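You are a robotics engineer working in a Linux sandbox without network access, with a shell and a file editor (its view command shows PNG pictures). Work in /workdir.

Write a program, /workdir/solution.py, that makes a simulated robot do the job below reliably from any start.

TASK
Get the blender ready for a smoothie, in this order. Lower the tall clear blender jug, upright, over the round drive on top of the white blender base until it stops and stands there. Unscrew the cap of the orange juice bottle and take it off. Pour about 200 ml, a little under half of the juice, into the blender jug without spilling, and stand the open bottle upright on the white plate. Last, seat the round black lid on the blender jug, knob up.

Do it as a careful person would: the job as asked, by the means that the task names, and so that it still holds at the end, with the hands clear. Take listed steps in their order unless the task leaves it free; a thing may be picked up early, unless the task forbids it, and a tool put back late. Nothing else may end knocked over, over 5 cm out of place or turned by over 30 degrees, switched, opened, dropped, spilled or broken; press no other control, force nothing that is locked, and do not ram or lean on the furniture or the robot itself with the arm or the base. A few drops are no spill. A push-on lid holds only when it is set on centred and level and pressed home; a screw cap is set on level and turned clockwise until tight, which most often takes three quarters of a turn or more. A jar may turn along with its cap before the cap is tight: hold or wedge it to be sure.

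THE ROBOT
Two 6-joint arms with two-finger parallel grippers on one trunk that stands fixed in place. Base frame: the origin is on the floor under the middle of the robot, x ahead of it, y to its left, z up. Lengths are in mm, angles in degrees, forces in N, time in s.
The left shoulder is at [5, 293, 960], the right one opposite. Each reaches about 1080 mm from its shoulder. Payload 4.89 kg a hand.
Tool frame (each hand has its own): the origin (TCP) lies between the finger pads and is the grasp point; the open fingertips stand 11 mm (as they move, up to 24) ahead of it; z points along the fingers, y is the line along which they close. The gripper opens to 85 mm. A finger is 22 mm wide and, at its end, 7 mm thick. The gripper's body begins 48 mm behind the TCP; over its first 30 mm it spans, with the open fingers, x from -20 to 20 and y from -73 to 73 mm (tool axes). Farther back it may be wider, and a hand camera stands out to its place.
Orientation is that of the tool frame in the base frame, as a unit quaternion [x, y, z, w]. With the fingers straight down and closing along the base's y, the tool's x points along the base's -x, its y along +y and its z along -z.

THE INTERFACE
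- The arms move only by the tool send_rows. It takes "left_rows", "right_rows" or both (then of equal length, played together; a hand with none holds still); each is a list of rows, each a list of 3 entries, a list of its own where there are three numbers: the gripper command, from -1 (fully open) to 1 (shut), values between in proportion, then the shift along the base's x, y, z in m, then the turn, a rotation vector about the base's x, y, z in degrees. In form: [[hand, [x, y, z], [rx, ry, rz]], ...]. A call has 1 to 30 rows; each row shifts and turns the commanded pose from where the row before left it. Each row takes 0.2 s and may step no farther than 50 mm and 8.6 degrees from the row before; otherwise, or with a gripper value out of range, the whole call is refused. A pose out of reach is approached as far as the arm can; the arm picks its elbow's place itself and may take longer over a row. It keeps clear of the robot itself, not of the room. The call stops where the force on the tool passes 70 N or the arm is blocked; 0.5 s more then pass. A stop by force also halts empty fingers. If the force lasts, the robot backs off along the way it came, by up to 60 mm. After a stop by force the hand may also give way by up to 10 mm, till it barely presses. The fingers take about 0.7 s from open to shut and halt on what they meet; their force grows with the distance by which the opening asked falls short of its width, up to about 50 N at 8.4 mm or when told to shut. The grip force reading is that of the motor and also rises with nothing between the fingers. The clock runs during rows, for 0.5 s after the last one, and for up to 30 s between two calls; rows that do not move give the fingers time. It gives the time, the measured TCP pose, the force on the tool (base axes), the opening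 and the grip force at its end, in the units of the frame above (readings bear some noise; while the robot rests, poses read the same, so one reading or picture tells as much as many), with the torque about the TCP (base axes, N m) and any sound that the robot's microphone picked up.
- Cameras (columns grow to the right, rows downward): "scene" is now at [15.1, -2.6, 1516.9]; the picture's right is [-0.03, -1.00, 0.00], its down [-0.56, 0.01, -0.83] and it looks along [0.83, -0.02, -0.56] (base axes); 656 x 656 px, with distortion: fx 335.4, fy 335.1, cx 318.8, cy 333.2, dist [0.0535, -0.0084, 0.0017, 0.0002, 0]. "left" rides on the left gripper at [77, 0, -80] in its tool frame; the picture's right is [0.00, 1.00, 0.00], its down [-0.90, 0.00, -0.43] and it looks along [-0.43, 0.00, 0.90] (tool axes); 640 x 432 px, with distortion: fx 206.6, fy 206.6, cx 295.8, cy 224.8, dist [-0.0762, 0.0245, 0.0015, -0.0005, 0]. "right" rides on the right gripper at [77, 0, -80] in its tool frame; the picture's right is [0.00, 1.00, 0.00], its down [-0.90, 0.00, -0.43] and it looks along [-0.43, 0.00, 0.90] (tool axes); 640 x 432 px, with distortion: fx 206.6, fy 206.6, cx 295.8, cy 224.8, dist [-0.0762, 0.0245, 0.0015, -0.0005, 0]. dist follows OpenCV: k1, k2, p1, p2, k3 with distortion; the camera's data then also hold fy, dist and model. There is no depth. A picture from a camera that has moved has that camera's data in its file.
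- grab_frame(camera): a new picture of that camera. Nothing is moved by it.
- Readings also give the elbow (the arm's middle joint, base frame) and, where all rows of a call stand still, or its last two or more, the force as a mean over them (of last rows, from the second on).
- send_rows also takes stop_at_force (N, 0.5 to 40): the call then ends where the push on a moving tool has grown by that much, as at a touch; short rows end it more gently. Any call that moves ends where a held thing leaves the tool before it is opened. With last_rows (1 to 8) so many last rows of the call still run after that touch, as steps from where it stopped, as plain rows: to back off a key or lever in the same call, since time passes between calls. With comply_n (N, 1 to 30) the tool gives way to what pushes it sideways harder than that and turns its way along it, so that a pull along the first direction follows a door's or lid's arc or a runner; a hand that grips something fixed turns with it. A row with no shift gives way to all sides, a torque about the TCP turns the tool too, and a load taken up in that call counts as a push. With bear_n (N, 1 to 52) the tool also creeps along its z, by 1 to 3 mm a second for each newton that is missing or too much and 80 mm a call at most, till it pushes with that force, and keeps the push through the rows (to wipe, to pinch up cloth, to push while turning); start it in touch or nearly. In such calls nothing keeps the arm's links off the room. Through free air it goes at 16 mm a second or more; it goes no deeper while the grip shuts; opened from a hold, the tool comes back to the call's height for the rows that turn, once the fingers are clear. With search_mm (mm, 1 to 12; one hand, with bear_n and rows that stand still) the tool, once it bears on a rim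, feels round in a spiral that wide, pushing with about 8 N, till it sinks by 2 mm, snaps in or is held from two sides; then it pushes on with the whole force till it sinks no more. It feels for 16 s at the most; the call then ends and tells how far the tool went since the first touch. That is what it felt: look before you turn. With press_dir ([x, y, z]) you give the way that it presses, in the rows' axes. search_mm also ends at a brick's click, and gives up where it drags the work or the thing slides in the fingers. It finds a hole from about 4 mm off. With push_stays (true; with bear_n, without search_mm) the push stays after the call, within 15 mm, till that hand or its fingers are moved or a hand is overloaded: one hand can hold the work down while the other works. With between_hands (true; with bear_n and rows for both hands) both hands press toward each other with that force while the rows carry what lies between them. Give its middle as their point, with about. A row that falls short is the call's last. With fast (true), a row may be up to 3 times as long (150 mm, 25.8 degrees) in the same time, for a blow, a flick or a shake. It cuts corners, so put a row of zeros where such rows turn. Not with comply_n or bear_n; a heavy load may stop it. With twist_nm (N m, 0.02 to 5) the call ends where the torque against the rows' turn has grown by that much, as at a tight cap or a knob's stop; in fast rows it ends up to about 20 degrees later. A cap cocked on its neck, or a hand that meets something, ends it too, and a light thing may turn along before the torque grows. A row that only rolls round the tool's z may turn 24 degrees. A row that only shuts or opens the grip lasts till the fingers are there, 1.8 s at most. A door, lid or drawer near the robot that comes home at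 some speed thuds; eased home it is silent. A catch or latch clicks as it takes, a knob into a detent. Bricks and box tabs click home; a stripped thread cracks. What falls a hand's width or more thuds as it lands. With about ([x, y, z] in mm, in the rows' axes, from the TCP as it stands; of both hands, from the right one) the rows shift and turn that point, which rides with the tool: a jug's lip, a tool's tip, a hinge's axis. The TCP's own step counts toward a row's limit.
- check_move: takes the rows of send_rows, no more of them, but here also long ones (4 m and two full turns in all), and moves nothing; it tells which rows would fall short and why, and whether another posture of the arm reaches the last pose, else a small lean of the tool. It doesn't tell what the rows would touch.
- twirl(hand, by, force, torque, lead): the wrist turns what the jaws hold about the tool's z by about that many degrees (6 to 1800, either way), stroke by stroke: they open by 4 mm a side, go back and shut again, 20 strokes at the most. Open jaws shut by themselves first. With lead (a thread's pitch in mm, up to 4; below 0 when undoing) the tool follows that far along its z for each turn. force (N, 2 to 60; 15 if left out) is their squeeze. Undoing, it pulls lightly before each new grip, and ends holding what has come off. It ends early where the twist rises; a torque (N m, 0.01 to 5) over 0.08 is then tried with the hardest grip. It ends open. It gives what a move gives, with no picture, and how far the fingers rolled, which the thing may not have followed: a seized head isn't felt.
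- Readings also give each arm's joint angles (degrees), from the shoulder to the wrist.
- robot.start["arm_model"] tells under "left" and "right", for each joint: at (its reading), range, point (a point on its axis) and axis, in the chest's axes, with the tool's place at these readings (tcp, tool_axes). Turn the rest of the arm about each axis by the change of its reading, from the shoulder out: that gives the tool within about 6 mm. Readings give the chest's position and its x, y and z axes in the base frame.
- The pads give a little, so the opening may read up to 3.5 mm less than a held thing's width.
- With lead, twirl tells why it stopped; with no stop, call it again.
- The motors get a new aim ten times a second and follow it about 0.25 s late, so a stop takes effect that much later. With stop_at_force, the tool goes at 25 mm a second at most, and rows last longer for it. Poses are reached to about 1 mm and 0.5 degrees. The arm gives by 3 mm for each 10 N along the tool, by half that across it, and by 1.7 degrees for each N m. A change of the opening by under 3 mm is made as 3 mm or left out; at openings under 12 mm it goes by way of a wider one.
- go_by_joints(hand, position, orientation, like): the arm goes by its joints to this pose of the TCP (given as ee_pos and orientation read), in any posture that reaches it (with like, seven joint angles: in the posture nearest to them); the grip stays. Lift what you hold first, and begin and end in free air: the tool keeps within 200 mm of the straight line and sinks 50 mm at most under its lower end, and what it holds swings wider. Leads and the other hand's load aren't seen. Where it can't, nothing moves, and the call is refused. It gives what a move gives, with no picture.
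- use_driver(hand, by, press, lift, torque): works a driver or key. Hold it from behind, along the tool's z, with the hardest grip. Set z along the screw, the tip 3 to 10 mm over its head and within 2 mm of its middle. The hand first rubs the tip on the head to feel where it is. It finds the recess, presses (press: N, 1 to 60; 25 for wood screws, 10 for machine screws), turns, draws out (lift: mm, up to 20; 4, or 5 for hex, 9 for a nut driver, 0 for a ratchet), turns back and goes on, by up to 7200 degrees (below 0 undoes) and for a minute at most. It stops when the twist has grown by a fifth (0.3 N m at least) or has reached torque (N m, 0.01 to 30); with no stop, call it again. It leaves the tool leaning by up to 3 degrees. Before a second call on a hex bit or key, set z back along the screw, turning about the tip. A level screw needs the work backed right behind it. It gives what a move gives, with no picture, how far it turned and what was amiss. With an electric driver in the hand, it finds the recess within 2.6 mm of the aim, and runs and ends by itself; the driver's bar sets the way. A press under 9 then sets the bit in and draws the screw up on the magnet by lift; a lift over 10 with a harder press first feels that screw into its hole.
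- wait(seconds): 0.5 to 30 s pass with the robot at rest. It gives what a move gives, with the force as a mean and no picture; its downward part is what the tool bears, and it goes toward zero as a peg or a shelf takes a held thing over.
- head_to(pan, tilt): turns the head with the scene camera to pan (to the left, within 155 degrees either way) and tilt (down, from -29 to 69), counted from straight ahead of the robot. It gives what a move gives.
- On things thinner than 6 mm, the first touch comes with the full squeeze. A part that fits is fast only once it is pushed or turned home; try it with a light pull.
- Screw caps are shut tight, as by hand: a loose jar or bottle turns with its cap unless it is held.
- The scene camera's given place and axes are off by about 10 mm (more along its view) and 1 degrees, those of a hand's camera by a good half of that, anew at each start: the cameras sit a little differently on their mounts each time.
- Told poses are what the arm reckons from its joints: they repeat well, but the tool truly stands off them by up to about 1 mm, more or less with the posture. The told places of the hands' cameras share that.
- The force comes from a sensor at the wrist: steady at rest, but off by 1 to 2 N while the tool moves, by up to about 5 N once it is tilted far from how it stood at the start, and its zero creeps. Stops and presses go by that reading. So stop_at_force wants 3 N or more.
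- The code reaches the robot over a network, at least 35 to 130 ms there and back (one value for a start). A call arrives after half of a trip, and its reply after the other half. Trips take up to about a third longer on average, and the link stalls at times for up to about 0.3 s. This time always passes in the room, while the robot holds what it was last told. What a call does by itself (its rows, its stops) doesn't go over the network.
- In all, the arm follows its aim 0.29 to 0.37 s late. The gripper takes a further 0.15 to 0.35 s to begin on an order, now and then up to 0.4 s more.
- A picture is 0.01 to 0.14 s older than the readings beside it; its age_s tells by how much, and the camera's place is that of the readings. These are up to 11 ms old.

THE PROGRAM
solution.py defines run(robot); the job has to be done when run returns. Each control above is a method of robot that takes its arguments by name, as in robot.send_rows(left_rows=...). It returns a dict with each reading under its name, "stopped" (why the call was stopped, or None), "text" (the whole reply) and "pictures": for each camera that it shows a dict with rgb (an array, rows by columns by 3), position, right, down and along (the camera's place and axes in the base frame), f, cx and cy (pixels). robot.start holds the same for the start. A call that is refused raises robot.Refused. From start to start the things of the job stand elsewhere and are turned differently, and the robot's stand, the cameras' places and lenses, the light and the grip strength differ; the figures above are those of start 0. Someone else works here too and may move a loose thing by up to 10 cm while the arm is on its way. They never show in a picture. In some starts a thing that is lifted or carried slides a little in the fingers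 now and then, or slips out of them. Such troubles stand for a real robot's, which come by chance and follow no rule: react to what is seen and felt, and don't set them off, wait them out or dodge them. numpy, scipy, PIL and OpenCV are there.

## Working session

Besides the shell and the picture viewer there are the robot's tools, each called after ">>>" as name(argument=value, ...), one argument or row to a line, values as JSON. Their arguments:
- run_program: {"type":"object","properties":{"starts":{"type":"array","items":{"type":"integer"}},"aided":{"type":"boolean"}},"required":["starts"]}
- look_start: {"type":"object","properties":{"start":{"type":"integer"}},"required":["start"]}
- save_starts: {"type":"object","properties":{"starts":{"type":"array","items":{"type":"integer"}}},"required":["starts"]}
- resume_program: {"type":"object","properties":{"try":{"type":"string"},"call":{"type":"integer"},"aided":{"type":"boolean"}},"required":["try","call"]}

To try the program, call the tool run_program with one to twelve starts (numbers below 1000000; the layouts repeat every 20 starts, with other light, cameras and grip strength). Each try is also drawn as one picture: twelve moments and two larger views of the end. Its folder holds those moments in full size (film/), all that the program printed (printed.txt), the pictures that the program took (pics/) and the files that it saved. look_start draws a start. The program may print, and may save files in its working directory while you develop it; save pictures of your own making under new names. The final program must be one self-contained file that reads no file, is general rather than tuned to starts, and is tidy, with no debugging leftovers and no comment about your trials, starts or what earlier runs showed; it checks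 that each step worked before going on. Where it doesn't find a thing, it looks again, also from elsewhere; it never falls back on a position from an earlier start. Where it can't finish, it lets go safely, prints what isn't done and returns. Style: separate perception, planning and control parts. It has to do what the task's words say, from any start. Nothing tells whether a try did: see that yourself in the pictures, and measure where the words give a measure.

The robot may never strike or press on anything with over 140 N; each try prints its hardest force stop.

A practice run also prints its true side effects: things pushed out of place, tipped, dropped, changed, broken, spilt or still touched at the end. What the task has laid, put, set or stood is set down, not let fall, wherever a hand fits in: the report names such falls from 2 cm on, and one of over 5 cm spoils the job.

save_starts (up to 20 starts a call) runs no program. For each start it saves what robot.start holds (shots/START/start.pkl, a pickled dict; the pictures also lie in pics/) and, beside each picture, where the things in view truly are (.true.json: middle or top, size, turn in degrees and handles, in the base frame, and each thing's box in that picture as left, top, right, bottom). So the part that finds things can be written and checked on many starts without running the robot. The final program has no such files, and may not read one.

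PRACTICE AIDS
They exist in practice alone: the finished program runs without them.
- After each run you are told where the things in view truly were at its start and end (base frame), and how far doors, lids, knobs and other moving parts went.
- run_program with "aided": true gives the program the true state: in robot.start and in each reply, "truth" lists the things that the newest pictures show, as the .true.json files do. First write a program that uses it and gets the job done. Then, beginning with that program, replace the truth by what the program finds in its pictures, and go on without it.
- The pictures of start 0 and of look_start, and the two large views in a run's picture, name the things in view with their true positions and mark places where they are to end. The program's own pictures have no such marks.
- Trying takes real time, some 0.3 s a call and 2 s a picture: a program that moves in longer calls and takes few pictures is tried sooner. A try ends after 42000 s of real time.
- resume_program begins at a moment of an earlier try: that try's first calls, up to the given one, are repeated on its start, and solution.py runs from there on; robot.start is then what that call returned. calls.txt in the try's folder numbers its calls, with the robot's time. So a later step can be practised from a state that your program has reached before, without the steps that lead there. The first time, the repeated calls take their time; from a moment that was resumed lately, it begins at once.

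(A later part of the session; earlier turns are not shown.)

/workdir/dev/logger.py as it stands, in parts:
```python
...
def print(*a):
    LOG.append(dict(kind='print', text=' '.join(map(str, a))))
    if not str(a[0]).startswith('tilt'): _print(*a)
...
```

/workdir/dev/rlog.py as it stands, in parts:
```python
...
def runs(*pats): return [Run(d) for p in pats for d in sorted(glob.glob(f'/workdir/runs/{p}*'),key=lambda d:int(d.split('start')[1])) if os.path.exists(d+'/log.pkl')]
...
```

```bash
cd /workdir/dev && python3 rlog.py 029_start412 seat_lid moves | cut -c1-190; python3 rlog.py 029_start243 seat_lid moves | cut -c1-190
```

```text
== 029_start412
80 at_lid/take_lid/find/views/go/move l [502.0, 226.9, 1226.1] [-0.8, -0.3, 0.0] 84.8  
81 _lid/take_lid/find/views/look/wait l [502.0, 226.9, 1226.4] [-0.7, -0.3, -0.1] 84.8  
82 seat_lid/take_lid/find lid 1 0.70 [0.2 0.4 0.5]
83 at_lid/take_lid/find/views/go/move l [553.0, 212.4, 1225.3] [-0.3, 0.0, -0.1] 84.8  
84 _lid/take_lid/find/views/look/wait l [553.0, 212.8, 1225.4] [-0.6, -0.1, -0.1] 84.8  
85 seat_lid/take_lid/find lid 2 0.65 [0.8 1.  0.5]
86 seat_lid/take_lid/go/move l [516.6, 361.7, 1049.4] [-0.7, -0.2, 0.6] 84.8  
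87 take_lid/confirm/confirm/look/wait l [516.8, 361.7, 1049.3] [-0.7, -0.1, 0.6] 84.8  
88 lid/take_lid/confirm/confirm/sight close_lid 1 0.42 [0.8 2.1 0.5]
88 lid/take_lid/confirm/confirm/sight close_lid 1 0.42 [0.8 2.1 0.5]
89 seat_lid/take_lid/grip l [516.7, 361.7, 1049.4] [-0.5, -0.1, 0.6] 66.0  
90 seat_lid/take_lid/move l [548.6, 365.0, 1003.7] [-0.9, -0.1, 0.6] 66.0  
91 take_lid/confirm/confirm/look/wait l [548.6, 365.0, 1003.9] [-0.8, 0.0, 0.7] 66.0  
92 lid/take_lid/confirm/confirm/sight close_lid 1 0.56 [0.5 0.9 0.5]
92 lid/take_lid/confirm/confirm/sight close_lid 1 0.56 [0.5 0.9 0.5]
93 t_lid/take_lid/reach_in/creep/move l [564.2, 365.8, 981.6] [-1.0, 0.2, 0.7] 66.0  
94 take_lid/confirm/confirm/look/wait l [564.2, 365.8, 981.5] [-0.7, 0.3, 0.5] 66.0  
95 lid/take_lid/confirm/confirm/sight close_lid 1 0.55 [0.  0.3 0.5]
95 lid/take_lid/confirm/confirm/sight close_lid 1 0.55 [0.  0.3 0.5]
96 seat_lid/take_lid/close_on/grip l [564.1, 365.8, 981.7] [-1.2, 0.2, 1.3] 51.2  
97 seat_lid/take_lid/lift/shift/move l [564.3, 365.9, 1016.4] [-0.4, 0.3, -0.8] 51.2  
98 seat_lid/bring/go/move l [517.0, 301.5, 1016.0] [-0.3, 0.5, 0.8] 40.0 stopped in row 5 (left hand): the held thing left the tool; the comman 
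  >> Trying again: the lid slipped out of the left hand.
101 at_lid/take_lid/find/views/go/grip l [485.2, 299.3, 1061.3] [-0.4, 0.2, 0.2] 85.2  
102 at_lid/take_lid/find/views/go/move l [453.6, 162.3, 1226.3] [-0.7, 0.2, -0.3] 85.2  
103 _lid/take_lid/find/views/look/wait l [453.8, 162.6, 1226.0] [-0.6, 0.1, -0.2] 85.2  
104 seat_lid/take_lid/find lid 1 0.58 [0.9 0.9 0.5]
105 at_lid/take_lid/find/views/go/move l [505.7, 150.8, 1226.5] [-1.0, 0.4, -0.2] 85.2  
106 _lid/take_lid/find/views/look/wait l [505.6, 150.7, 1226.4] [-0.6, 0.0, -0.3] 85.2  
107 seat_lid/take_lid/find lid 2 0.59 [1.2 1.2 0.5]
108 seat_lid/take_lid/go/move l [486.5, 264.6, 1050.1] [-1.0, 0.1, 0.7] 85.2  
109 take_lid/confirm/confirm/look/wait l [486.6, 264.4, 1050.2] [-0.8, 0.2, 0.5] 85.2  
110 lid/take_lid/confirm/confirm/sight close_lid 1 0.37 [1.3 1.5 0.5]
110 lid/take_lid/confirm/confirm/sight close_lid 1 0.37 [1.3 1.5 0.5]
111 seat_lid/take_lid/grip l [486.6, 264.5, 1050.2] [-0.8, 0.0, 0.6] 66.0  
112 seat_lid/take_lid/move l [507.6, 289.5, 1003.9] [-0.5, 0.1, 0.7] 66.0  
113 take_lid/confirm/confirm/look/wait l [507.6, 289.5, 1004.1] [-0.4, 0.0, 0.8] 66.0  
114 lid/take_lid/confirm/confirm/sight close_lid 1 0.43 [1.1 0.3 0.5]
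114 lid/take_lid/confirm/confirm/sight close_lid 1 0.43 [1.1 0.3 0.5]
115 t_lid/take_lid/reach_in/creep/move l [518.1, 300.0, 981.3] [-0.7, -0.1, 0.2] 66.0  
116 take_lid/confirm/confirm/look/wait l [518.0, 300.0, 981.4] [-1.0, -0.3, 0.5] 66.0  
117 lid/take_lid/confirm/confirm/sight close_lid 1 0.43 [0.2 0.  0.5]
117 lid/take_lid/confirm/confirm/sight close_lid 1 0.43 [0.2 0.  0.5]
118 seat_lid/take_lid/close_on/grip l [518.0, 300.0, 981.6] [-1.3, 0.2, 0.9] 52.0  
119 seat_lid/take_lid/lift/shift/move l [517.6, 300.2, 1016.2] [-1.0, 0.3, -0.7] 52.0  
120 seat_lid/bring/go/move l [517.0, 139.5, 1015.9] [-0.8, 0.5, -0.4] 52.0  
121 seat_lid/bring/go/move l [517.3, 140.3, 1360.9] [-1.0, -0.1, -0.6] 52.0  
122 seat_lid/bring/go/move l [758.1, -20.5, 1361.6] [-0.1, 0.5, -0.4] 52.0  
123 seat_lid/mind_hold/look/wait l [758.3, -20.4, 1361.1] [-0.1, 0.3, -0.6] 52.0  
124   held lid centre err [ 0.6 -0.2 -0. ] tilt 0 gap 52.0
125 seat_lid/bring/go/move l [760.5, -21.5, 1360.9] [-0.4, 0.6, 0.1] 52.0  
126 seat_lid/set_down/move l [762.0, -21.9, 1359.6] [-0.4, 0.7, -0.5] 52.0  
127 t_lid/set_down/mind_hold/look/wait l [762.1, -22.0, 1359.5] [0.0, 0.9, -0.6] 52.0  
128   held lid centre err [-1.4  0.2  1.3] tilt 1 gap 52.0
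129 seat_lid/set_down/move l [760.9, -21.7, 1359.6] [-0.3, 0.7, -0.5] 52.0  
130 seat_lid/set_down/touch_down l [760.3, -21.6, 1324.6] [-0.6, 0.8, 1.0] 52.0 stopped in row 29 (left hand): the force on the tool changed by as muc 
131 seat_lid/set_down/touch_down l [760.1, -21.4, 1324.6] [0.1, 0.6, 0.9] 52.0 stopped in row 5 (left hand): the force on the tool changed by as much 
132 seat_lid/press l [759.1, -21.2, 1324.5] [4.5, -0.3, 19.0] 52.0  
133 seat_lid/press/shift/move l [759.8, -21.3, 1324.6] [-0.8, 0.8, 2.9] 52.0  
134 seat_lid/mind_hold/look/wait l [759.9, -21.3, 1324.5] [-0.9, 0.8, 3.4] 52.0  
135   held lid centre err [-1.2  1.   1.7] tilt 0 gap 52.0
136 seat_lid/let_go/draw_back/grip l [759.8, -21.3, 1324.5] [-0.2, 0.4, 0.4] 66.4  
137 seat_lid/let_go/draw_back/move l [733.6, -5.7, 1368.0] [-0.2, 0.3, 0.2] 66.4  
138 t_lid/confirm_raised_lid/look/wait l [733.7, -5.8, 1367.9] [-0.1, 0.2, 0.1] 66.4  
140 seat_lid/rest/go/grip l [733.7, -5.8, 1368.0] [-0.1, 0.0, 0.3] 85.2  
141 seat_lid/rest/go/move l [461.3, 329.7, 1329.4] [0.0, 0.3, -0.1] 85.2  
  >> The blender is ready.
== 029_start243
81 at_lid/take_lid/find/views/go/move l [532.8, 250.7, 1226.6] [1.4, -0.5, 0.6] 85.2  
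82 _lid/take_lid/find/views/look/wait l [533.2, 250.8, 1226.1] [1.3, -0.7, 0.2] 85.2  
83 seat_lid/take_lid/find lid 1 0.67 [-0.1 -0.8  0.5]
84 at_lid/take_lid/find/views/go/move l [583.8, 237.0, 1226.7] [1.0, -1.2, -0.1] 85.2  
85 _lid/take_lid/find/views/look/wait l [583.8, 237.0, 1226.5] [0.6, -0.7, -0.5] 85.2  
86 seat_lid/take_lid/find lid 2 0.62 [ 0.5 -0.5  0.5]
87 seat_lid/take_lid/go/move l [557.5, 343.4, 1041.4] [1.2, -2.0, 1.0] 85.2  
88 take_lid/confirm/confirm/look/wait l [557.5, 343.3, 1041.4] [1.4, -1.9, 1.0] 85.2  
89 lid/take_lid/confirm/confirm/sight close_lid 1 0.55 [ 0.7 -0.5  0.5]
89 lid/take_lid/confirm/confirm/sight close_lid 1 0.55 [ 0.7 -0.5  0.5]
90 seat_lid/take_lid/grip l [557.5, 343.3, 1041.5] [1.3, -1.9, 1.2] 66.0  
91 seat_lid/take_lid/move l [582.1, 371.0, 1001.2] [1.4, -1.4, 1.4] 66.0  
92 take_lid/confirm/confirm/look/wait l [582.1, 370.9, 1001.3] [0.9, -1.4, 1.2] 66.0  
93 lid/take_lid/confirm/confirm/sight close_lid 1 0.47 [ 0.7 -1.5  0.5]
93 lid/take_lid/confirm/confirm/sight close_lid 1 0.47 [ 0.7 -1.5  0.5]
94 t_lid/take_lid/reach_in/creep/move l [594.2, 386.2, 981.1] [1.6, -1.6, 0.5] 66.0  
95 take_lid/confirm/confirm/look/wait l [594.1, 386.2, 981.2] [1.5, -1.6, 0.6] 66.0  
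96 lid/take_lid/confirm/confirm/sight close_lid 1 0.47 [ 0.2 -1.3  0.5]
96 lid/take_lid/confirm/confirm/sight close_lid 1 0.47 [ 0.2 -1.3  0.5]
97 seat_lid/take_lid/close_on/grip l [594.0, 386.0, 981.3] [0.9, -0.8, 3.8] 50.4  
98 seat_lid/take_lid/lift/shift/move l [593.8, 386.1, 1015.3] [0.8, -1.9, -0.4] 50.4  
99 seat_lid/bring/go/move l [564.6, 318.1, 1016.0] [1.7, -1.3, 0.6] 50.4  
100 seat_lid/bring/go/move l [564.8, 318.4, 1359.7] [1.8, -1.3, -0.2] 50.4  
101 seat_lid/bring/go/move l [816.8, -18.1, 1361.8] [0.2, 1.9, 0.3] 50.1  
102 seat_lid/mind_hold/look/wait l [817.0, -18.1, 1361.6] [0.8, 1.6, 0.0] 50.1  
103   held lid centre err [-0.8  0.4  3.8] tilt 0 gap 50.1
  >> Trying again: there is no clear way to seat the lid.
104 seat_lid/put_away/bring/go/move l [642.9, 73.7, 1361.7] [1.1, 0.0, 0.3] 50.1  
105 seat_lid/put_away/bring/go/move l [594.7, 164.7, 1019.7] [1.4, 0.8, 0.5] 50.1  
106 seat_lid/put_away/set_down/move l [595.9, 166.0, 1020.1] [1.4, 1.0, 0.0] 50.1  
107 _away/set_down/mind_hold/look/wait l [595.9, 166.0, 1020.1] [1.4, 0.9, -0.2] 50.1  
108   held lid centre err [-0.5  0.4  5.7] tilt 1 gap 50.1
109 seat_lid/put_away/set_down/move l [595.0, 166.1, 1020.1] [0.7, 0.3, 0.4] 50.1  
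110 t_lid/put_away/set_down/touch_down l [595.2, 166.0, 990.3] [1.0, -0.2, 1.9] 50.1 stopped in row 24 (left hand): the force on the tool changed by as muc 
111 t_lid/put_away/set_down/touch_down l [595.2, 166.1, 990.3] [1.3, -0.1, 2.0] 50.1 stopped in row 5 (left hand): the force on the tool changed by as much 
112 lid/put_away/let_go/draw_back/grip l [595.2, 166.1, 990.3] [1.8, -0.3, 1.9] 65.7  
113 lid/put_away/let_go/draw_back/move l [558.0, 165.7, 1030.5] [0.9, -0.1, 0.7] 65.7  
114 at_lid/take_lid/find/views/go/grip l [557.9, 165.7, 1030.5] [1.0, 0.4, 0.8] 85.2  
115 at_lid/take_lid/find/views/go/move l [535.7, 27.7, 1225.8] [1.2, -1.9, -0.1] 85.2  
116 _lid/take_lid/find/views/look/wait l [535.6, 27.8, 1226.0] [1.3, -1.8, 0.4] 85.2  
117 seat_lid/take_lid/find lid 1 0.65 [ 0.  -0.6  0.5]
118 at_lid/take_lid/find/views/go/move l [587.4, 12.2, 1227.1] [0.4, -1.9, -0.3] 85.2  
119 _lid/take_lid/find/views/look/wait l [587.5, 12.2, 1226.8] [1.0, -1.5, -0.2] 85.2  
120 seat_lid/take_lid/find lid 2 0.57 [ 0.3 -0.   0.5]
121 seat_lid/take_lid/go/move l [561.1, 118.4, 1041.8] [1.1, -1.6, 1.8] 85.2  
122 take_lid/confirm/confirm/look/wait l [561.3, 118.3, 1041.7] [1.5, -1.8, 1.5] 85.2  
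123 lid/take_lid/confirm/confirm/sight close_lid 1 0.48 [ 0.5 -0.   0.5]
123 lid/take_lid/confirm/confirm/sight close_lid 1 0.48 [ 0.5 -0.   0.5]
124 seat_lid/take_lid/grip l [561.3, 118.4, 1041.7] [2.2, -1.9, 0.8] 66.4  
125 seat_lid/take_lid/move l [585.7, 147.8, 1000.4] [1.8, -2.0, 1.0] 66.4  
126 take_lid/confirm/confirm/look/wait l [585.6, 147.7, 1000.6] [1.5, -1.9, 1.1] 66.4  
127 lid/take_lid/confirm/confirm/sight close_lid 1 0.51 [0.2 0.1 0.5]
127 lid/take_lid/confirm/confirm/sight close_lid 1 0.51 [0.2 0.1 0.5]
128 t_lid/take_lid/reach_in/creep/move l [598.1, 161.2, 980.2] [2.2, -2.5, 1.0] 66.4  
129 take_lid/confirm/confirm/look/wait l [598.2, 161.4, 980.3] [1.8, -1.6, 0.7] 66.4  
130 lid/take_lid/confirm/confirm/sight close_lid 1 0.42 [-0.1 -1.4  0.5]
130 lid/take_lid/confirm/confirm/sight close_lid 1 0.42 [-0.1 -1.4  0.5]
131 seat_lid/take_lid/close_on/grip l [598.2, 161.4, 980.5] [1.6, -1.9, 0.6] 51.6  
132 seat_lid/take_lid/lift/shift/move l [597.7, 161.4, 1015.6] [1.6, -1.6, -0.1] 51.6  
133 seat_lid/bring/go/move l [597.5, 161.3, 1360.1] [2.7, -1.3, -0.1] 51.6  
134 seat_lid/bring/go/move l [816.7, -19.1, 1360.8] [0.5, 1.8, 0.7] 51.6  
135 seat_lid/mind_hold/look/wait l [817.3, -18.7, 1359.6] [0.7, 2.1, -0.5] 51.6  
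136   held lid centre err [-0.9  1.2 -0.4] tilt 0 gap 51.6
137 seat_lid/bring/go/move l [817.7, -18.6, 1360.2] [1.1, 2.0, 0.0] 51.6  
138 seat_lid/set_down/move l [816.7, -18.5, 1360.2] [1.1, 1.7, 0.2] 51.6  
139 t_lid/set_down/mind_hold/look/wait l [816.7, -18.6, 1360.0] [1.4, 1.7, 0.5] 51.6  
140   held lid centre err [-0.8  1.5 -0.1] tilt 0 gap 51.6
141 seat_lid/set_down/move l [816.9, -18.6, 1360.5] [0.4, 1.8, 0.0] 51.6  
142 seat_lid/set_down/touch_down l [816.5, -18.9, 1323.2] [0.9, 1.9, 1.6] 51.6 stopped in row 30 (left hand): the force on the tool changed by as muc 
143 seat_lid/set_down/touch_down l [816.3, -18.8, 1323.2] [1.3, 2.3, 2.3] 51.6 stopped in row 5 (left hand): the force on the tool changed by as much 
144 seat_lid/press l [815.4, -18.4, 1323.0] [4.3, -0.6, 19.1] 51.6  
145 seat_lid/press/shift/move l [816.5, -18.7, 1323.1] [0.5, 1.2, 4.3] 51.6  
146 seat_lid/mind_hold/look/wait l [816.5, -18.7, 1323.1] [0.9, 0.9, 4.6] 51.6  
147   held lid centre err [-0.9  1.1  0. ] tilt 0 gap 51.6
148 seat_lid/let_go/draw_back/grip l [816.5, -18.7, 1323.1] [0.8, 0.9, 1.3] 66.0  
149 seat_lid/let_go/draw_back/move l [784.6, 0.1, 1361.0] [1.0, 1.5, 0.3] 66.0  
150 t_lid/confirm_raised_lid/look/wait l [784.6, 0.0, 1360.9] [1.2, 1.6, 0.4] 66.0  
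152 seat_lid/rest/go/grip l [784.6, 0.0, 1360.9] [1.1, 1.7, 0.3] 85.2  
153 seat_lid/rest/go/move l [509.0, 330.3, 1330.7] [0.3, 0.4, 0.3] 85.2  
  >> The blender is ready.
```

```bash
cd /workdir/dev && python3 rlog.py 029_start36 seat_ moves | cut -c1-190; ls ../runs/029_start36
```

```text
== 029_start36
41 at_jug/take_jug/find/views/go/move l [485.3, 113.9, 1269.7] [-0.1, 0.7, 0.2] 85.1  
42 _jug/take_jug/find/views/look/wait l [485.2, 114.2, 1270.0] [-0.4, 0.6, 0.1] 85.1  
43 seat_jug/take_jug/find jug 1 0.75 [-0.1  0.4 -0.3]
44 at_jug/take_jug/find/views/go/move l [437.0, 121.4, 1269.8] [-0.4, 0.3, 0.2] 85.1  
45 _jug/take_jug/find/views/look/wait l [437.1, 121.3, 1269.7] [-0.4, 0.2, 0.1] 85.1  
46 seat_jug/take_jug/find jug 2 0.68 [-0.1  0.4 -0.3]
47 _jug/find/handle_yaw/views/go/move l [437.6, 26.4, 1269.2] [-0.3, 0.9, -0.1] 85.1  
48 ug/find/handle_yaw/views/look/wait l [437.5, 26.6, 1269.1] [-0.4, 1.1, -0.1] 85.1  
50 _jug/find/handle_yaw/views/go/move l [421.6, 52.2, 1269.5] [-0.1, -0.1, 0.4] 85.1  
51 ug/find/handle_yaw/views/look/wait l [421.6, 52.1, 1269.6] [-0.2, -0.4, 0.3] 85.1  
53 seat_jug/take_jug/go/move l [419.6, 9.0, 1184.0] [-1.2, 1.1, 1.0] 85.1  
54 eat_jug/take_jug/confirm/look/wait l [419.7, 9.2, 1183.9] [-1.2, 1.1, 1.2] 85.1  
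55 seat_jug/take_jug/confirm/sight jug 1 0.49 [ 0.3  0.4 -0.3]
55 seat_jug/take_jug/confirm/sight jug 1 0.49 [ 0.3  0.4 -0.3]
56 seat_jug/take_jug/grip l [419.7, 9.2, 1183.9] [-1.5, 1.0, 1.2] 50.3  
57 seat_jug/take_jug/move l [441.1, 8.2, 1164.4] [-1.0, -0.1, 1.5] 50.3  
58 t_jug/take_jug/reach_in/creep/move l [485.2, 8.2, 1126.1] [-1.1, 1.0, 0.9] 50.3  
59 eat_jug/take_jug/confirm/look/wait l [485.0, 8.2, 1126.3] [-1.1, 0.9, 1.1] 50.3  
60 seat_jug/take_jug/confirm/sight hub 1 0.49 [-0.8  0.6 -0.3]
60 seat_jug/take_jug/confirm/sight hub 1 0.49 [-0.8  0.6 -0.3]
61 seat_jug/take_jug/close_on/grip l [484.9, 8.3, 1126.3] [-1.6, 0.7, 1.1] 8.5  
62 seat_jug/take_jug/lift/shift/move l [485.0, 8.1, 1161.1] [-1.7, 0.6, -6.1] 7.0  
63 t_jug/take_jug/mind_hold/look/wait l [484.7, 7.9, 1161.3] [-1.6, 1.1, -5.9] 7.0  
64   held jug centre err [-3.5  9.2  4.3] tilt 4 gap 7.0
65 seat_jug/go/move l [484.5, 8.0, 1311.2] [-0.4, 0.5, -7.0] 7.0  
66 seat_jug/go/move l [835.9, 121.0, 1311.0] [-1.2, 0.3, -6.3] 6.3  
67 seat_jug/confirm/look/wait l [835.6, 120.9, 1310.8] [-0.4, 0.4, -6.5] 6.3  
68   held jug centre err [-0.1  1.5  5.8] tilt 2 gap 6.3
68 seat_jug/confirm/sight drive 1 0.82 [ 0.8 -0.2  0. ]
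68 seat_jug/confirm/sight drive 1 0.82 [ 0.8 -0.2  0. ]
69 seat_jug/set_down/move l [855.5, 33.4, 1310.9] [-1.1, 0.9, -6.6] 5.5  
70 t_jug/set_down/mind_hold/look/wait l [855.4, 33.6, 1311.0] [-1.3, 1.3, -6.6] 5.5  
71   held jug centre err [-1.4 -0.3  6.7] tilt 2 gap 5.5
72 seat_jug/set_down/move l [855.6, 32.7, 1294.6] [-1.1, 0.1, -6.2] 5.5  
73 t_jug/set_down/mind_hold/look/wait l [855.4, 32.5, 1294.5] [-1.2, -0.1, -6.5] 5.5  
74   held jug centre err [-5.3  2.9  7. ] tilt 0 gap 5.5
75 seat_jug/set_down/move l [855.3, 33.5, 1293.3] [-1.3, 0.5, -6.9] 5.5  
76 seat_jug/set_down/touch_down l [855.5, 33.0, 1283.4] [-0.4, 0.4, -4.5] 5.5 stopped in row 12 (left hand): the force on the tool changed by as muc 
77 seat_jug/set_down/touch_down l [855.4, 32.7, 1283.3] [-0.7, 1.4, -3.4] 5.5 stopped in row 5 (left hand): the force on the tool changed by as much 
78 seat_jug/let_go/draw_back/grip l [855.1, 32.8, 1283.6] [-1.5, 1.1, 0.3] 49.6  
79 seat_jug/let_go/draw_back/move l [804.9, 50.7, 1331.1] [-1.4, 0.0, 0.3] 49.6  
80 seat_jug/views/go/grip l [805.0, 50.5, 1331.1] [-1.2, 0.0, 0.3] 85.1  
81 seat_jug/views/go/move l [717.0, 96.6, 1371.5] [-0.5, 0.2, 0.9] 85.1  
82 seat_jug/views/look/wait l [717.1, 96.5, 1371.5] [-0.4, 0.3, 1.0] 85.1  
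83 seat_jug jug 1 0.93 [ 0.2  0.5 -0.3]
84 at_lid/take_lid/find/views/go/move l [431.5, 189.7, 1226.8] [0.0, 0.6, -0.3] 85.1  
85 _lid/take_lid/find/views/look/wait l [431.6, 189.7, 1226.6] [0.0, 0.5, 0.0] 85.1  
86 seat_lid/take_lid/find lid 1 0.61 [-0.7  0.4  0.5]
87 at_lid/take_lid/find/views/go/move l [481.5, 175.5, 1226.8] [0.6, 0.8, 0.3] 85.1  
88 _lid/take_lid/find/views/look/wait l [481.1, 175.6, 1226.9] [0.7, 0.6, 0.4] 85.1  
89 seat_lid/take_lid/find lid 2 0.57 [-0.4  0.4  0.5]
90 seat_lid/take_lid/go/move l [429.5, 282.4, 1025.0] [-0.9, 0.2, 1.6] 85.1  
91 take_lid/confirm/confirm/look/wait l [429.7, 282.1, 1025.0] [-1.0, 0.2, 1.5] 85.1  
92 lid/take_lid/confirm/confirm/sight close_lid 1 0.44 [-0.9  0.4  0.5]
92 lid/take_lid/confirm/confirm/sight close_lid 1 0.44 [-0.9  0.4  0.5]
93 seat_lid/take_lid/grip l [429.7, 282.1, 1025.1] [-0.8, 0.2, 1.6] 66.2  
94 seat_lid/take_lid/move l [466.8, 309.6, 994.2] [-0.7, 0.7, 1.2] 66.2  
95 take_lid/confirm/confirm/look/wait l [466.7, 309.7, 994.2] [-0.9, 0.9, 1.4] 66.2  
96 lid/take_lid/confirm/confirm/sight close_lid 1 0.41 [0.4 0.9 0.5]
96 lid/take_lid/confirm/confirm/sight close_lid 1 0.41 [0.4 0.9 0.5]
97 t_lid/take_lid/reach_in/creep/move l [486.7, 322.3, 979.2] [-0.4, 1.4, 1.7] 66.2  
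98 take_lid/confirm/confirm/look/wait l [486.7, 322.3, 979.3] [-0.4, 1.0, 1.6] 66.2  
99 lid/take_lid/confirm/confirm/sight close_lid 1 0.34 [0.7 0.8 0.5]
99 lid/take_lid/confirm/confirm/sight close_lid 1 0.34 [0.7 0.8 0.5]
100 seat_lid/take_lid/close_on/grip l [486.4, 322.2, 979.5] [-0.1, 0.3, 4.1] 50.7  
101 seat_lid/take_lid/lift/shift/move l [486.4, 322.7, 1013.5] [-1.0, 0.7, -0.3] 50.7  
102 seat_lid/bring/go/move l [466.8, 209.1, 1013.7] [-0.6, 1.1, 0.3] 50.7  
103 seat_lid/bring/go/move l [467.1, 209.2, 1358.3] [-0.7, 0.7, -0.7] 50.7  
104 seat_lid/bring/go/move l [869.6, 96.1, 1358.9] [-1.6, 0.4, 0.2] 50.7  
105 seat_lid/mind_hold/look/wait l [869.8, 96.1, 1358.4] [-1.2, 0.6, 0.0] 50.7  
106   held lid centre err [1.1 0.3 0.4] tilt 0 gap 50.7
107 seat_lid/bring/go/move l [873.1, 95.9, 1358.2] [-1.7, 1.2, 0.3] 50.7  
108 seat_lid/set_down/move l [873.2, 96.0, 1357.8] [-1.3, 1.2, 0.5] 50.7  
109 t_lid/set_down/mind_hold/look/wait l [873.1, 96.1, 1357.6] [-1.4, 1.2, 0.7] 50.7  
110   held lid centre err [-1.5 -0.1  0.8] tilt 0 gap 50.7
111 seat_lid/set_down/move l [872.4, 95.6, 1357.2] [-1.5, 1.0, 0.1] 50.7  
112 seat_lid/set_down/touch_down l [871.7, 95.5, 1322.2] [-1.2, 0.7, 0.6] 50.7 stopped in row 29 (left hand): the force on the tool changed by as muc 
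113 seat_lid/set_down/touch_down l [872.2, 95.6, 1322.2] [-0.2, 0.9, 1.2] 50.7 stopped in row 5 (left hand): the force on the tool changed by as much 
114 seat_lid/press l [870.9, 96.2, 1322.0] [3.0, -0.3, 18.7] 50.7  
115 seat_lid/press/shift/move l [871.6, 95.9, 1322.1] [-1.7, 1.0, 4.0] 50.7  
116 seat_lid/mind_hold/look/wait l [871.6, 95.9, 1322.1] [-2.1, 1.1, 4.1] 50.7  
117   held lid centre err [-1.7 -0.3  1.3] tilt 0 gap 50.7
118 seat_lid/let_go/draw_back/grip l [871.4, 95.9, 1322.1] [-0.7, 0.8, 1.2] 66.2  
119 seat_lid/let_go/draw_back/move l [827.0, 95.5, 1350.7] [-0.7, 1.0, 1.3] 66.2  
120 t_lid/confirm_raised_lid/look/wait l [827.1, 95.5, 1350.7] [-0.6, 0.8, 1.2] 66.2  
122 seat_lid/rest/go/grip l [827.0, 95.5, 1350.7] [-0.6, 0.6, 1.1] 85.1  
123 seat_lid/rest/go/move l [411.3, 329.9, 1330.8] [-0.8, 0.4, 0.0] 85.1  
  >> The blender is ready.
calls.txt
film
film.png
log.pkl
pics
printed.txt
solution.py
```

```bash
cd /workdir && cat src/b2_things.py src/a2_shapes.py
```

```text
def circle(feet, radius, height, count=32):
    """Points and anticlockwise tangents of a level circle above each of the feet."""
    angles = np.arange(count) * 360.0 / count
    return feet[..., None, :] + radius * heading(angles) + height * UP, heading(angles + 90)


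def facing(view, points, tangents):
    """Which points of a circle lie on the side of an upright cylinder that faces the camera."""
    return np.sum(np.cross(tangents, UP) * (view.pose.p - points), axis=-1) > 0


def flanks(view, feet, radius, heights):
    """Points and tangents of an upright cylinder's two outline edges, with the cylinder on their left."""
    toward = view.pose.p - feet
    angle = np.degrees(np.arctan2(toward[..., 1], toward[..., 0]))[..., None]
    spread = np.degrees(np.arccos(np.minimum(radius / np.hypot(toward[..., 0], toward[..., 1]), 1)))[..., None]
    sides = np.repeat([1.0, -1.0], len(heights))
    points = feet[..., None, :] + radius * heading(angle + sides * spread) + np.tile(heights, 2)[:, None] * UP
    return points, sides[:, None] * UP


def near_half(view, edges, feet, radius, height):
    """How clearly an edge follows the half of a circle that faces the camera."""
    curve = circle(feet, radius, height, 48)
    near = facing(view, *curve)
    return np.sum(near * view.step(edges, *curve), axis=-1) / np.maximum(near.sum(axis=-1), 1)


def drum_outline(view, edges, feet, radius, low, high):
    """How clearly an edge follows each point of a short upright cylinder's outline, seen from above."""
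    top, bottom = circle(feet, radius, high), circle(feet, radius, low)
    return np.where(facing(view, *top), view.step(edges, *bottom), view.step(edges, *top))


def silhouette(view, feet, profile):
    """Points and tangents of the outline of a round thing with this profile (radius, height), on their right."""
    radii, heights = profile.T
    offsets = radii.max() * np.sin(np.radians(np.linspace(-84, 84, 40)))
    toward = (feet - view.pose.p)[..., None, :]
    along = np.sqrt(np.maximum(toward[..., 0] ** 2 + toward[..., 1] ** 2 - offsets ** 2, 1))
    level = heading(np.degrees(np.arctan2(toward[..., 1], toward[..., 0]) + np.arctan2(offsets, along)))
    with np.errstate(invalid="ignore"):
        chords = np.sqrt(radii ** 2 - offsets[:, None] ** 2)
    slopes = (np.tile(heights, 2) + toward[..., 2:]) / np.maximum(along[..., None] + np.hstack([chords, -chords]), 1)
    low, high = (view.pose.p + along[..., None] * (level + extreme(slopes, axis=-1)[..., None] * UP)
                 for extreme in (np.nanmin, np.nanmax))
    points = np.concatenate([low, high[..., ::-1, :]], axis=-2)
    return points, np.roll(points, -1, axis=-2) - np.roll(points, 1, axis=-2)


def plate_match(view, feet):
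    return view.step(view.light_edges, *circle(feet, PLATE_RADIUS, PLATE_HEIGHT, 48)).mean(axis=-1)


def far_rim_match(view, feet):
    """Over a bottle held above the plate, only the far side of its rim shows, to the left and right."""
    angles = bearing(view.pose.R[:, 2]) + np.r_[np.linspace(-95, -35, 12), np.linspace(35, 95, 12)]
    points = feet[..., None, :] + PLATE_RADIUS * heading(angles) + PLATE_HEIGHT * UP
    return view.step(view.light_edges, points, heading(angles + 90)).mean(axis=-1)


def drive_match(view, feet):
    edge = -view.step(view.light_edges, *circle(feet, DRIVE_RADIUS, BASE_HEIGHT, 16)).mean(axis=-1)
    dark = view.at(view.light, circle(feet, 7, BASE_HEIGHT, 4)[0]).max(axis=-1)
    white = np.percentile(view.at(view.light, circle(feet, 38, BASE_HEIGHT, 12)[0]), 25, axis=-1)
    return edge * np.clip((white - dark) / (0.5 * white + 10), 0, 1)


def bottle_foot_match(view, feet):
    """The juice's lower edge and the white line under the label; these keep their places in a squeeze."""
    curve = circle(feet, BOTTLE_RADIUS, LABEL_FOOT, 24)
    near = facing(view, *curve)
    stripe = np.sum(near * view.line(*curve, 2.0), axis=-1) / np.maximum(near.sum(axis=-1), 1)
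    return 0.5 * (stripe + near_half(view, view.orange_edges, feet, BOTTLE_RADIUS - 2, 3))


def bottle_match(view, feet):
    juice = view.step(view.orange_edges, *flanks(view, feet, BOTTLE_RADIUS - 0.3, np.linspace(10, 27, 4)))
    label = view.step(view.orange_edges, *flanks(view, feet, BOTTLE_RADIUS + 1, np.linspace(38, 100, 6)))
    band = circle(feet, BOTTLE_RADIUS - 3, LABEL_FOOT / 2, 12)
    inside = np.average(view.at(view.orange, band[0]), axis=-1, weights=facing(view, *band) + 1e-6)
    fit = 0.25 * juice.mean(axis=-1) + 0.25 * label.mean(axis=-1) + 0.5 * bottle_foot_match(view, feet)
    return np.minimum(2 * inside, 1) * fit


def cap_match(view, feet):
    edge = drum_outline(view, view.orange_edges, feet, CAP_RADIUS, 0, CAP_HEIGHT)
    inside = view.at(view.orange, circle(feet, 12, CAP_HEIGHT, 6)[0]).mean(axis=-1)
    return inside * np.maximum(edge, 0).mean(axis=-1)


def collar_match(view, feet):
    sides = view.step(view.light_edges, *flanks(view, feet, COLLAR_RADIUS, [6, 14, 22])).mean(axis=-1)
    return -0.7 * near_half(view, view.light_edges, feet, COLLAR_RADIUS, 0) - 0.3 * sides


def hub_match(view, feet):
    return view.step(view.light_edges, *circle(feet, HUB_RADIUS, HUB_HEIGHT)).mean(axis=-1)


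def rim_match(view, feet):
    return np.abs(view.line(*circle(feet, JUG_RADIUS, JUG_HEIGHT, 48), JUG_WALL)).mean(axis=-1)


def jug_match(view, feet):
    """The steel hub shows anywhere, the rim over the dark counter and the black collar on the white base."""
    outline = collar_match if feet[..., 2].min() > COUNTER_Z + BASE_HEIGHT / 2 else rim_match
    return 0.6 * (hub_match(view, feet) + outline(view, feet))


def held_jug_match(view, feet):
    return hub_match(view, feet) - 0.6 * near_half(view, view.dim_edges, feet, COLLAR_RADIUS, 0)


def lid_darkness(view, feet):
    pale = np.percentile(view.at(view.light, circle(feet, 50, LID_EDGE, 8)[0]), 80, axis=-1)
    return np.clip((130 - pale) / 40, 0, 1)


def lid_match(view, feet):
    """The lid is as dark as the counter; what shows is the shade under its near edge and under its knob's."""
    edge = near_half(view, view.dim_edges, feet, LID_RADIUS, LID_EDGE - 2)
    knob = near_half(view, view.dim_edges, feet, KNOB_RADIUS, LID_HEIGHT - 2)
    return np.sqrt(np.maximum(edge, 0) * np.maximum(knob, 0)) * lid_darkness(view, feet)


def close_lid_match(view, feet):
    """From close by, the lid's rounded edge shows as a pale line and its knob's side as a black band."""
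    gleam = np.maximum(view.line(*circle(feet, LID_RADIUS - 0.5, LID_EDGE - 2, 48), 2.5), 0).mean(axis=-1)
    edge = gleam + 0.6 * near_half(view, view.dim_edges, feet, LID_RADIUS, LID_EDGE - 4.5)
    top, bottom = (near_half(view, view.dim_edges, feet, KNOB_RADIUS, LID_HEIGHT - down) for down in (4, 10.5))
    sides = view.step(view.dim_edges, *flanks(view, feet, KNOB_RADIUS - 0.5, LID_HEIGHT - np.array([4, 7, 10])))
    knob = 0.5 * (top - bottom) - 0.4 * sides.mean(axis=-1)
    return np.sqrt(np.maximum(edge, 0) * np.maximum(knob, 0)) * lid_darkness(view, feet)


def raised_lid_match(view, feet):
    """At the jug's top the lid stands out black against the tiles."""
    outline = silhouette(view, feet, LID_PROFILE)
    return np.mean([view.contrast(*outline, width).mean(axis=-1) for width in (0.5, 1.5, 3.5)], axis=0)


def find_handle(views, foot):
    """Which way the jug's black handle points, and how clearly that way beats any other (2 is clear)."""
    angles = np.arange(-180, 180, 2.0)
    line = handle_points(foot, angles)
    tangents = np.tile(np.diff(line, axis=1), (1, 3, 1))
    points = np.tile(line[:, :-1], (1, 3, 1)) + np.repeat([1 / 6, 1 / 2, 5 / 6], len(HANDLE) - 1)[:, None] * tangents
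    fit = 0
    for view in views:
        left = 0.5 * HANDLE_THICK * unit(np.cross(tangents, points - view.pose.p))
        sides = np.array([view.step(view.light_edges, points + left, tangents),
                          -view.step(view.light_edges, points - left, tangents)])
        fit += (sides.min(axis=0) + sides.mean(axis=0) + np.abs(sides).min(axis=0)).mean(axis=-1)
    best = angles[fit.argmax()]
    return best, (fit.max() - fit[np.abs(wrap(angles - best)) > 20].max()) / (fit.std() + 1e-9)


def juice_volume(view, foot):
    """How much juice the jug holds, from the far edge of its surface; None if no surface shows."""
    levels = np.arange(JUICE_LEVELS[0], JUICE_LEVELS[-1], 0.25)
    radii = np.interp(levels, JUICE_LEVELS, JUICE_RADII)
    angles = bearing(foot - view.pose.p) + np.linspace(-65, 65, 40)
    points = foot + radii[:, None, None] * heading(angles) + levels[:, None, None] * UP
    below = np.minimum(4 * view.at(view.orange, points - 3 * UP), 1)
    edge = view.step(view.orange_edges, points, heading(angles + 90))
    fit = ndimage.gaussian_filter1d((below * edge).mean(axis=1), 2)
    return float(np.interp(levels[fit.argmax()], JUICE_LEVELS, JUICE_VOLUMES)) if fit.max() > 0.25 else None


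def locate(match, views, centre, reach, rise=0.0):
    """The foot within reach (along x, y) and rise of centre that the views bear out best, and how well they do."""
    coarse = np.clip(min(np.linalg.norm(view.pose.p - centre - 100 * UP) for view in views) / 100, 1.5, 4.0)
    spans = np.r_[np.broadcast_to(reach, 2), rise]
    for step in (coarse, coarse / 3, coarse / 12):
        feet = centre + lattice(spans, step)
        fits = np.concatenate([sum(match(view, part) for view in views)
                               for part in np.array_split(feet, len(feet) // 4000 + 1)])
        centre, spans = feet[fits.argmax()], (spans > 0) * step
    return centre, fits.max() / len(views)


def locate_tipped(match, view, frame, pivot, swing, slide, step):
    """The frame of a thing that may have swung about pivot and slid, and how well the view bears it out.

    A frame far from the given one is believed only if it fits clearly better.
    """
    tips, feet = lattice([*swing, 0], step)[:, :2], lattice(slide, step)
    fits = np.array([match(view.within(frame @ tipping(pivot, tip)), feet) for tip in tips])
    free = np.diag(np.r_[swing, slide] > 0)[np.r_[swing, slide] > 0]

    def changed(change):
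        return frame @ tipping(pivot, change[:2]) @ upright(change[2:])

    def refined(start):
        best = optimize.minimize(lambda nudge: -match(view.within(changed(start + nudge @ free)), ORIGIN),
                                 np.zeros(len(free)), method="Nelder-Mead",
                                 options={"initial_simplex": step / 2 * np.eye(len(free) + 1, len(free), -1),
                                          "xatol": 0.05, "fatol": 1e-3})
        return changed(start + best.x @ free), -best.fun

    near = refined(np.zeros(5))
    likeliest = np.argsort(-fits.max(axis=1))[:6]
    far = max((refined(np.r_[tips[n], feet[fits[n].argmax()]]) for n in likeliest), key=lambda found: found[1])
    return far if far[1] > near[1] + 0.08 else near


# How each thing is seen in the hand: with which match and how good a fit; how far it may swing about its x and y
# and slide along its x, y and z; the step of the search; and the least shift of its foot that can be told.
Held = namedtuple("Held", "match clear swing slide step least")
HELD = {
    "jug": Held(held_jug_match, 0.35, (9, 9), (0, 0, 0), 0.75, 0),
    "bottle": Held(bottle_foot_match, 0.35, (0, 12), (0, 0, 30), 1.0, 10),
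    "lid": Held(raised_lid_match, 0.6, (2, 32), (10, 2, 8), 2.0, 0),
}

# How each thing is looked for: by which hand, with which match and how good a fit; at what height on it the
# camera aims, from how far, how steeply and along which yaws; and in which part of the room (middle, reach).
Sought = namedtuple("Sought", "hand match clear aim distance slope yaws middle reach")
FRONT, SIDE = (0, -25, -45, 45, 20, -75, 75), (65, 45, 85, 30, -60, -40, 0)
SOUGHT = {
    "base": Sought("left", drive_match, 0.6, 150, 350, 38, FRONT, (370, 600), (220, 250)),
    "jug": Sought("left", jug_match, 0.38, 100, 340, 62, FRONT, (130, 700), (130, 300)),
    "lid": Sought("left", lid_match, 0.35, 30, 400, 50, SIDE, (130, 980), (130, 220)),
    "bottle": Sought("right", bottle_match, 0.4, 70, 340, 35, FRONT, (130, 480), (130, 300)),
    "plate": Sought("right", plate_match, 0.45, 20, 380, 62, FRONT, (130, 220), (130, 200)),
}


# The kitchen, from the counter's front corner at the side wall: x into the counter, y from the wall.
COUNTER_Z, COUNTER_THICK, FAR = 930.0, 30.0, 3000.0
FURNITURE = {
    "counter": ([0, -FAR, 0], [FAR, FAR, COUNTER_Z]),
    "side wall": ([-FAR, -FAR, 0], [FAR, 0, FAR]),
    "pinboard": ([-FAR, -FAR, 1230], [0, 25, FAR]),
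    "back wall": ([640, -FAR, 0], [FAR, FAR, FAR]),
    "cupboard": ([325, 620, 1510], [FAR, FAR, FAR]),
    "airer": ([-FAR, 400, 0], [-690, 900, 1340]),
    "bread bin": ([250, 0, 0], [FAR, 420, 1130]),
    "bread bin's handle": ([212, 140, 970], [FAR, 290, 1000]),
    "sandwich press": ([175, 815, 0], [FAR, FAR, 1050]),
    "sandwich press's handle": ([139, 838, 1003], [FAR, 1072, 1027]),
    "beaker": ([35, 1110, 0], [FAR, FAR, 1045]),
    "air fryer": ([60, 1220, 0], [FAR, FAR, 1270]),
}

# The things of the job. Each has a frame at its foot, and the jug's handle points along its x.
JUG_HEIGHT, JUG_RADIUS, JUG_WALL = 206.5, 68.5, 3.0
COLLAR_RADIUS = 50.0
HUB_RADIUS, HUB_HEIGHT = 29.5, 29.0
HANDLE = np.array([[76, 181], [94, 179], [106, 168], [107, 150], [107, 130], [107, 110], [105, 92], [92, 83], [76, 77]])
HANDLE_THICK = 16.5
JUICE_LEVELS = np.array([25.0, 31.0, 50.0, 70.0, 85.0])
JUICE_RADII = np.array([44.5, 47.0, 54.5, 59.5, 61.0])
JUICE_VOLUMES = np.array([0.0, 35.0, 205.0, 420.0, 600.0])
JUICE_WEIGHT = 0.0102
BASE_HEIGHT, BASE_RADIUS, DRIVE_RADIUS = 150.0, 78.0, 14.6
BOTTLE_HEIGHT, BOTTLE_RADIUS, NECK_RADIUS, LABEL_FOOT = 198.0, 35.0, 17.0, 31.0
CAP_TOP, CAP_HEIGHT, CAP_RADIUS = 201.0, 16.0, 20.0
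PLATE_RADIUS, PLATE_HEIGHT, PLATE_FLOOR = 100.0, 20.5, 6.0
LID_RADIUS, LID_EDGE, LID_PLUG, LID_HEIGHT, KNOB_RADIUS, KNOB_HEIGHT = 72.5, 26.0, 12.0, 40.0, 24.0, 12.0
LID_PROFILE = np.array([[60, 0], [64, 13], [71.8, 13], [73, 14.5], [73, 21.8], [72.2, 23.5], [70.4, 24.3], [30, 25.3],
                        [26, 35.5], [23.6, 38]])

OPEN, CAMERA = 85.0, np.array([77.0, 0.0, -80.0])


def handle_points(foot, angles):
    """The middle line of the jug's handle, from its upper end."""
    return foot + HANDLE[:, :1] * heading(angles)[..., None, :] + HANDLE[:, 1:] * UP


def fingertip(gap):
    """How far the fingertips stand ahead of the TCP at this opening."""
    return 24.0 - 57.0 * (1 - np.sqrt(1 - ((gap / 2 - 6) / 57.0) ** 2))
```

```bash
cd /workdir/dev && cat > t_seat.py <<'EOF'
from rlog import *
for r in runs(*sys.argv[1:]):
    e=r.G[-1]; T=e['T']
    if 'jug' in T and 'base' in T:
        d=T['jug']['foot']-T['base']['foot']
        print(r.name, 'jug-base',np.round(d,1), 'tilt',T['jug']['tilt'], 'yaw',T['jug']['yaw'],'base yaw',T['base']['yaw'], 'lid-jug', np.round(T['lid']['foot']-T['jug']['foot'],1) if 'lid' in T else '')
EOF
python3 t_seat.py 029 022 021 2>&1 | cut -c1-170
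```

```text
029_start4 jug-base [ -0.7  -0.9 150.3] tilt 0 yaw 86.0 base yaw -92.0 lid-jug [ -1.3  -0.1 192.2]
029_start7 jug-base [  2.3  -0.6 150.3] tilt 0 yaw -38.0 base yaw -80.0 lid-jug [ -1.3  -0.4 192.2]
029_start36 jug-base [  6.1  -0.7 150.3] tilt 0 yaw -17.0 base yaw 160.0 lid-jug [  0.9   0.7 192.2]
029_start121 jug-base [ -0.8  -1.9 150.3] tilt 0 yaw 95.0 base yaw -90.0 lid-jug [  0.8   0.9 192.2]
029_start215 jug-base [  3.3  -1.6 150.3] tilt 0 yaw 48.0 base yaw -90.0 lid-jug [ -1.3   0.6 192.2]
029_start243 jug-base [  0.5  -0.6 150.3] tilt 0 yaw 160.0 base yaw -90.0 lid-jug [  0.5  -1.4 192.2]
029_start405 jug-base [  1.6  -1.7 150.3] tilt 0 yaw 138.0 base yaw -93.0 lid-jug [  0.4   1.7 192.2]
029_start412 jug-base [  0.   -1.3 150.3] tilt 0 yaw 69.0 base yaw -82.0 lid-jug [  1.   -0.7 192.2]
029_start421 jug-base [ -0.7  -2.  150.3] tilt 0 yaw 93.0 base yaw -90.0 lid-jug [ -1.3   1.  192.2]
029_start437 jug-base [  2.9  -0.2 150.3] tilt 0 yaw 50.0 base yaw -86.0 lid-jug [  1.1   0.2 192.2]
029_start448 jug-base [  1.7  -2.5 150.3] tilt 0 yaw 55.0 base yaw -90.0 lid-jug [ -0.7   0.5 192.2]
022_start0 jug-base [  0.3  -1.8 150.3] tilt 0 yaw 72.0 base yaw -81.0 lid-jug [  0.7  -0.2 192.2]
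022_start1 jug-base [  0.8  -1.9 150.3] tilt 0 yaw 85.0 base yaw -90.0 lid-jug [  0.2  -1.1 192.2]
022_start4 jug-base [  0.4  -0.5 150.3] tilt 0 yaw 70.0 base yaw -92.0 lid-jug [ -3.4   0.5 192.2]
022_start6 jug-base [  0.9  -0.1 150.3] tilt 0 yaw -61.0 base yaw -90.0 lid-jug [  0.1   0.1 192.2]
022_start8 jug-base [ -0.3  -1.5 150.3] tilt 0 yaw 55.0 base yaw -90.0 lid-jug [ -1.7  -0.5 192.2]
022_start9 jug-base [ -0.9  -1.3 150.3] tilt 0 yaw 17.0 base yaw -96.0 lid-jug [ -1.1   0.3 192.2]
022_start11 jug-base [ -0.1  -1.3 150.3] tilt 0 yaw -28.0 base yaw -90.0 lid-jug [  0.1   0.3 192.2]
022_start13 jug-base [  2.4  -1.7 150.3] tilt 0 yaw 128.0 base yaw -101.0 lid-jug [ -1.4  -0.3 192.2]
022_start14 jug-base [ -0.2   0.7 150.3] tilt 0 yaw -36.0 base yaw -90.0 lid-jug [ -0.8  -0.7 192.2]
022_start15 jug-base [  1.3  -0.4 150.3] tilt 0 yaw 51.0 base yaw -90.0 lid-jug [ -1.3  -0.6 192.2]
022_start19 jug-base [ -0.7  -1.7 150.3] tilt 0 yaw 45.0 base yaw -99.0 lid-jug [ -0.3  -0.3 192.2]
022_start23 jug-base [  1.5  -0.6 150.3] tilt 0 yaw 160.0 base yaw -90.0 lid-jug [ -0.5  -1.4 192.2]
021_start4 jug-base [  1.   -1.9 150.3] tilt 0 yaw 16.0 base yaw -92.0 lid-jug [-271.  -127.1 -114.8]
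021_start5 jug-base [  1.6  -1.7 150.3] tilt 0 yaw 138.0 base yaw -93.0 lid-jug [ -2.6  -0.3 192.2]
021_start7 jug-base [  1.6  -0.3 150.3] tilt 0 yaw -39.0 base yaw -80.0 lid-jug [  3.4  -1.7 192.2]
021_start8 jug-base [ -1.   -3.  150.3] tilt 0 yaw 53.0 base yaw -90.0 lid-jug [ -4.    4.  199.2]
021_start9 jug-base [-232.8  147.     0.3] tilt 0 yaw 7.0 base yaw -96.0 lid-jug [ 13.8 279.   -0.8]
021_start11 jug-base [-229.8   71.5    0.3] tilt 0 yaw -8.0 base yaw -90.0 lid-jug [ -4.2 276.5  -0.8]
021_start13 jug-base [  0.   -1.  150.3] tilt 0 yaw 90.0 base yaw -101.0 lid-jug [ -1.    1.  192.2]
021_start14 jug-base [  1.3  -1.4 150.3] tilt 0 yaw -48.0 base yaw -90.0 lid-jug [-16.3   3.4 201.2]
021_start17 jug-base [ -1.4  -0.9 150.3] tilt 0 yaw 49.0 base yaw -86.0 lid-jug [  1.4  -0.1 192.2]
021_start18 jug-base [  1.5  -2.  150.3] tilt 0 yaw 26.0 base yaw -90.0 lid-jug [ -0.5   1.  192.2]
021_start23 jug-base [  0.3  -2.  150.3] tilt 0 yaw 137.0 base yaw -90.0 lid-jug [-10.3   3.  200.2]
021_start36 jug-base [  1.9  -1.5 150.3] tilt 0 yaw -15.0 base yaw 160.0 lid-jug [  2.1  -0.5 192.2]
```

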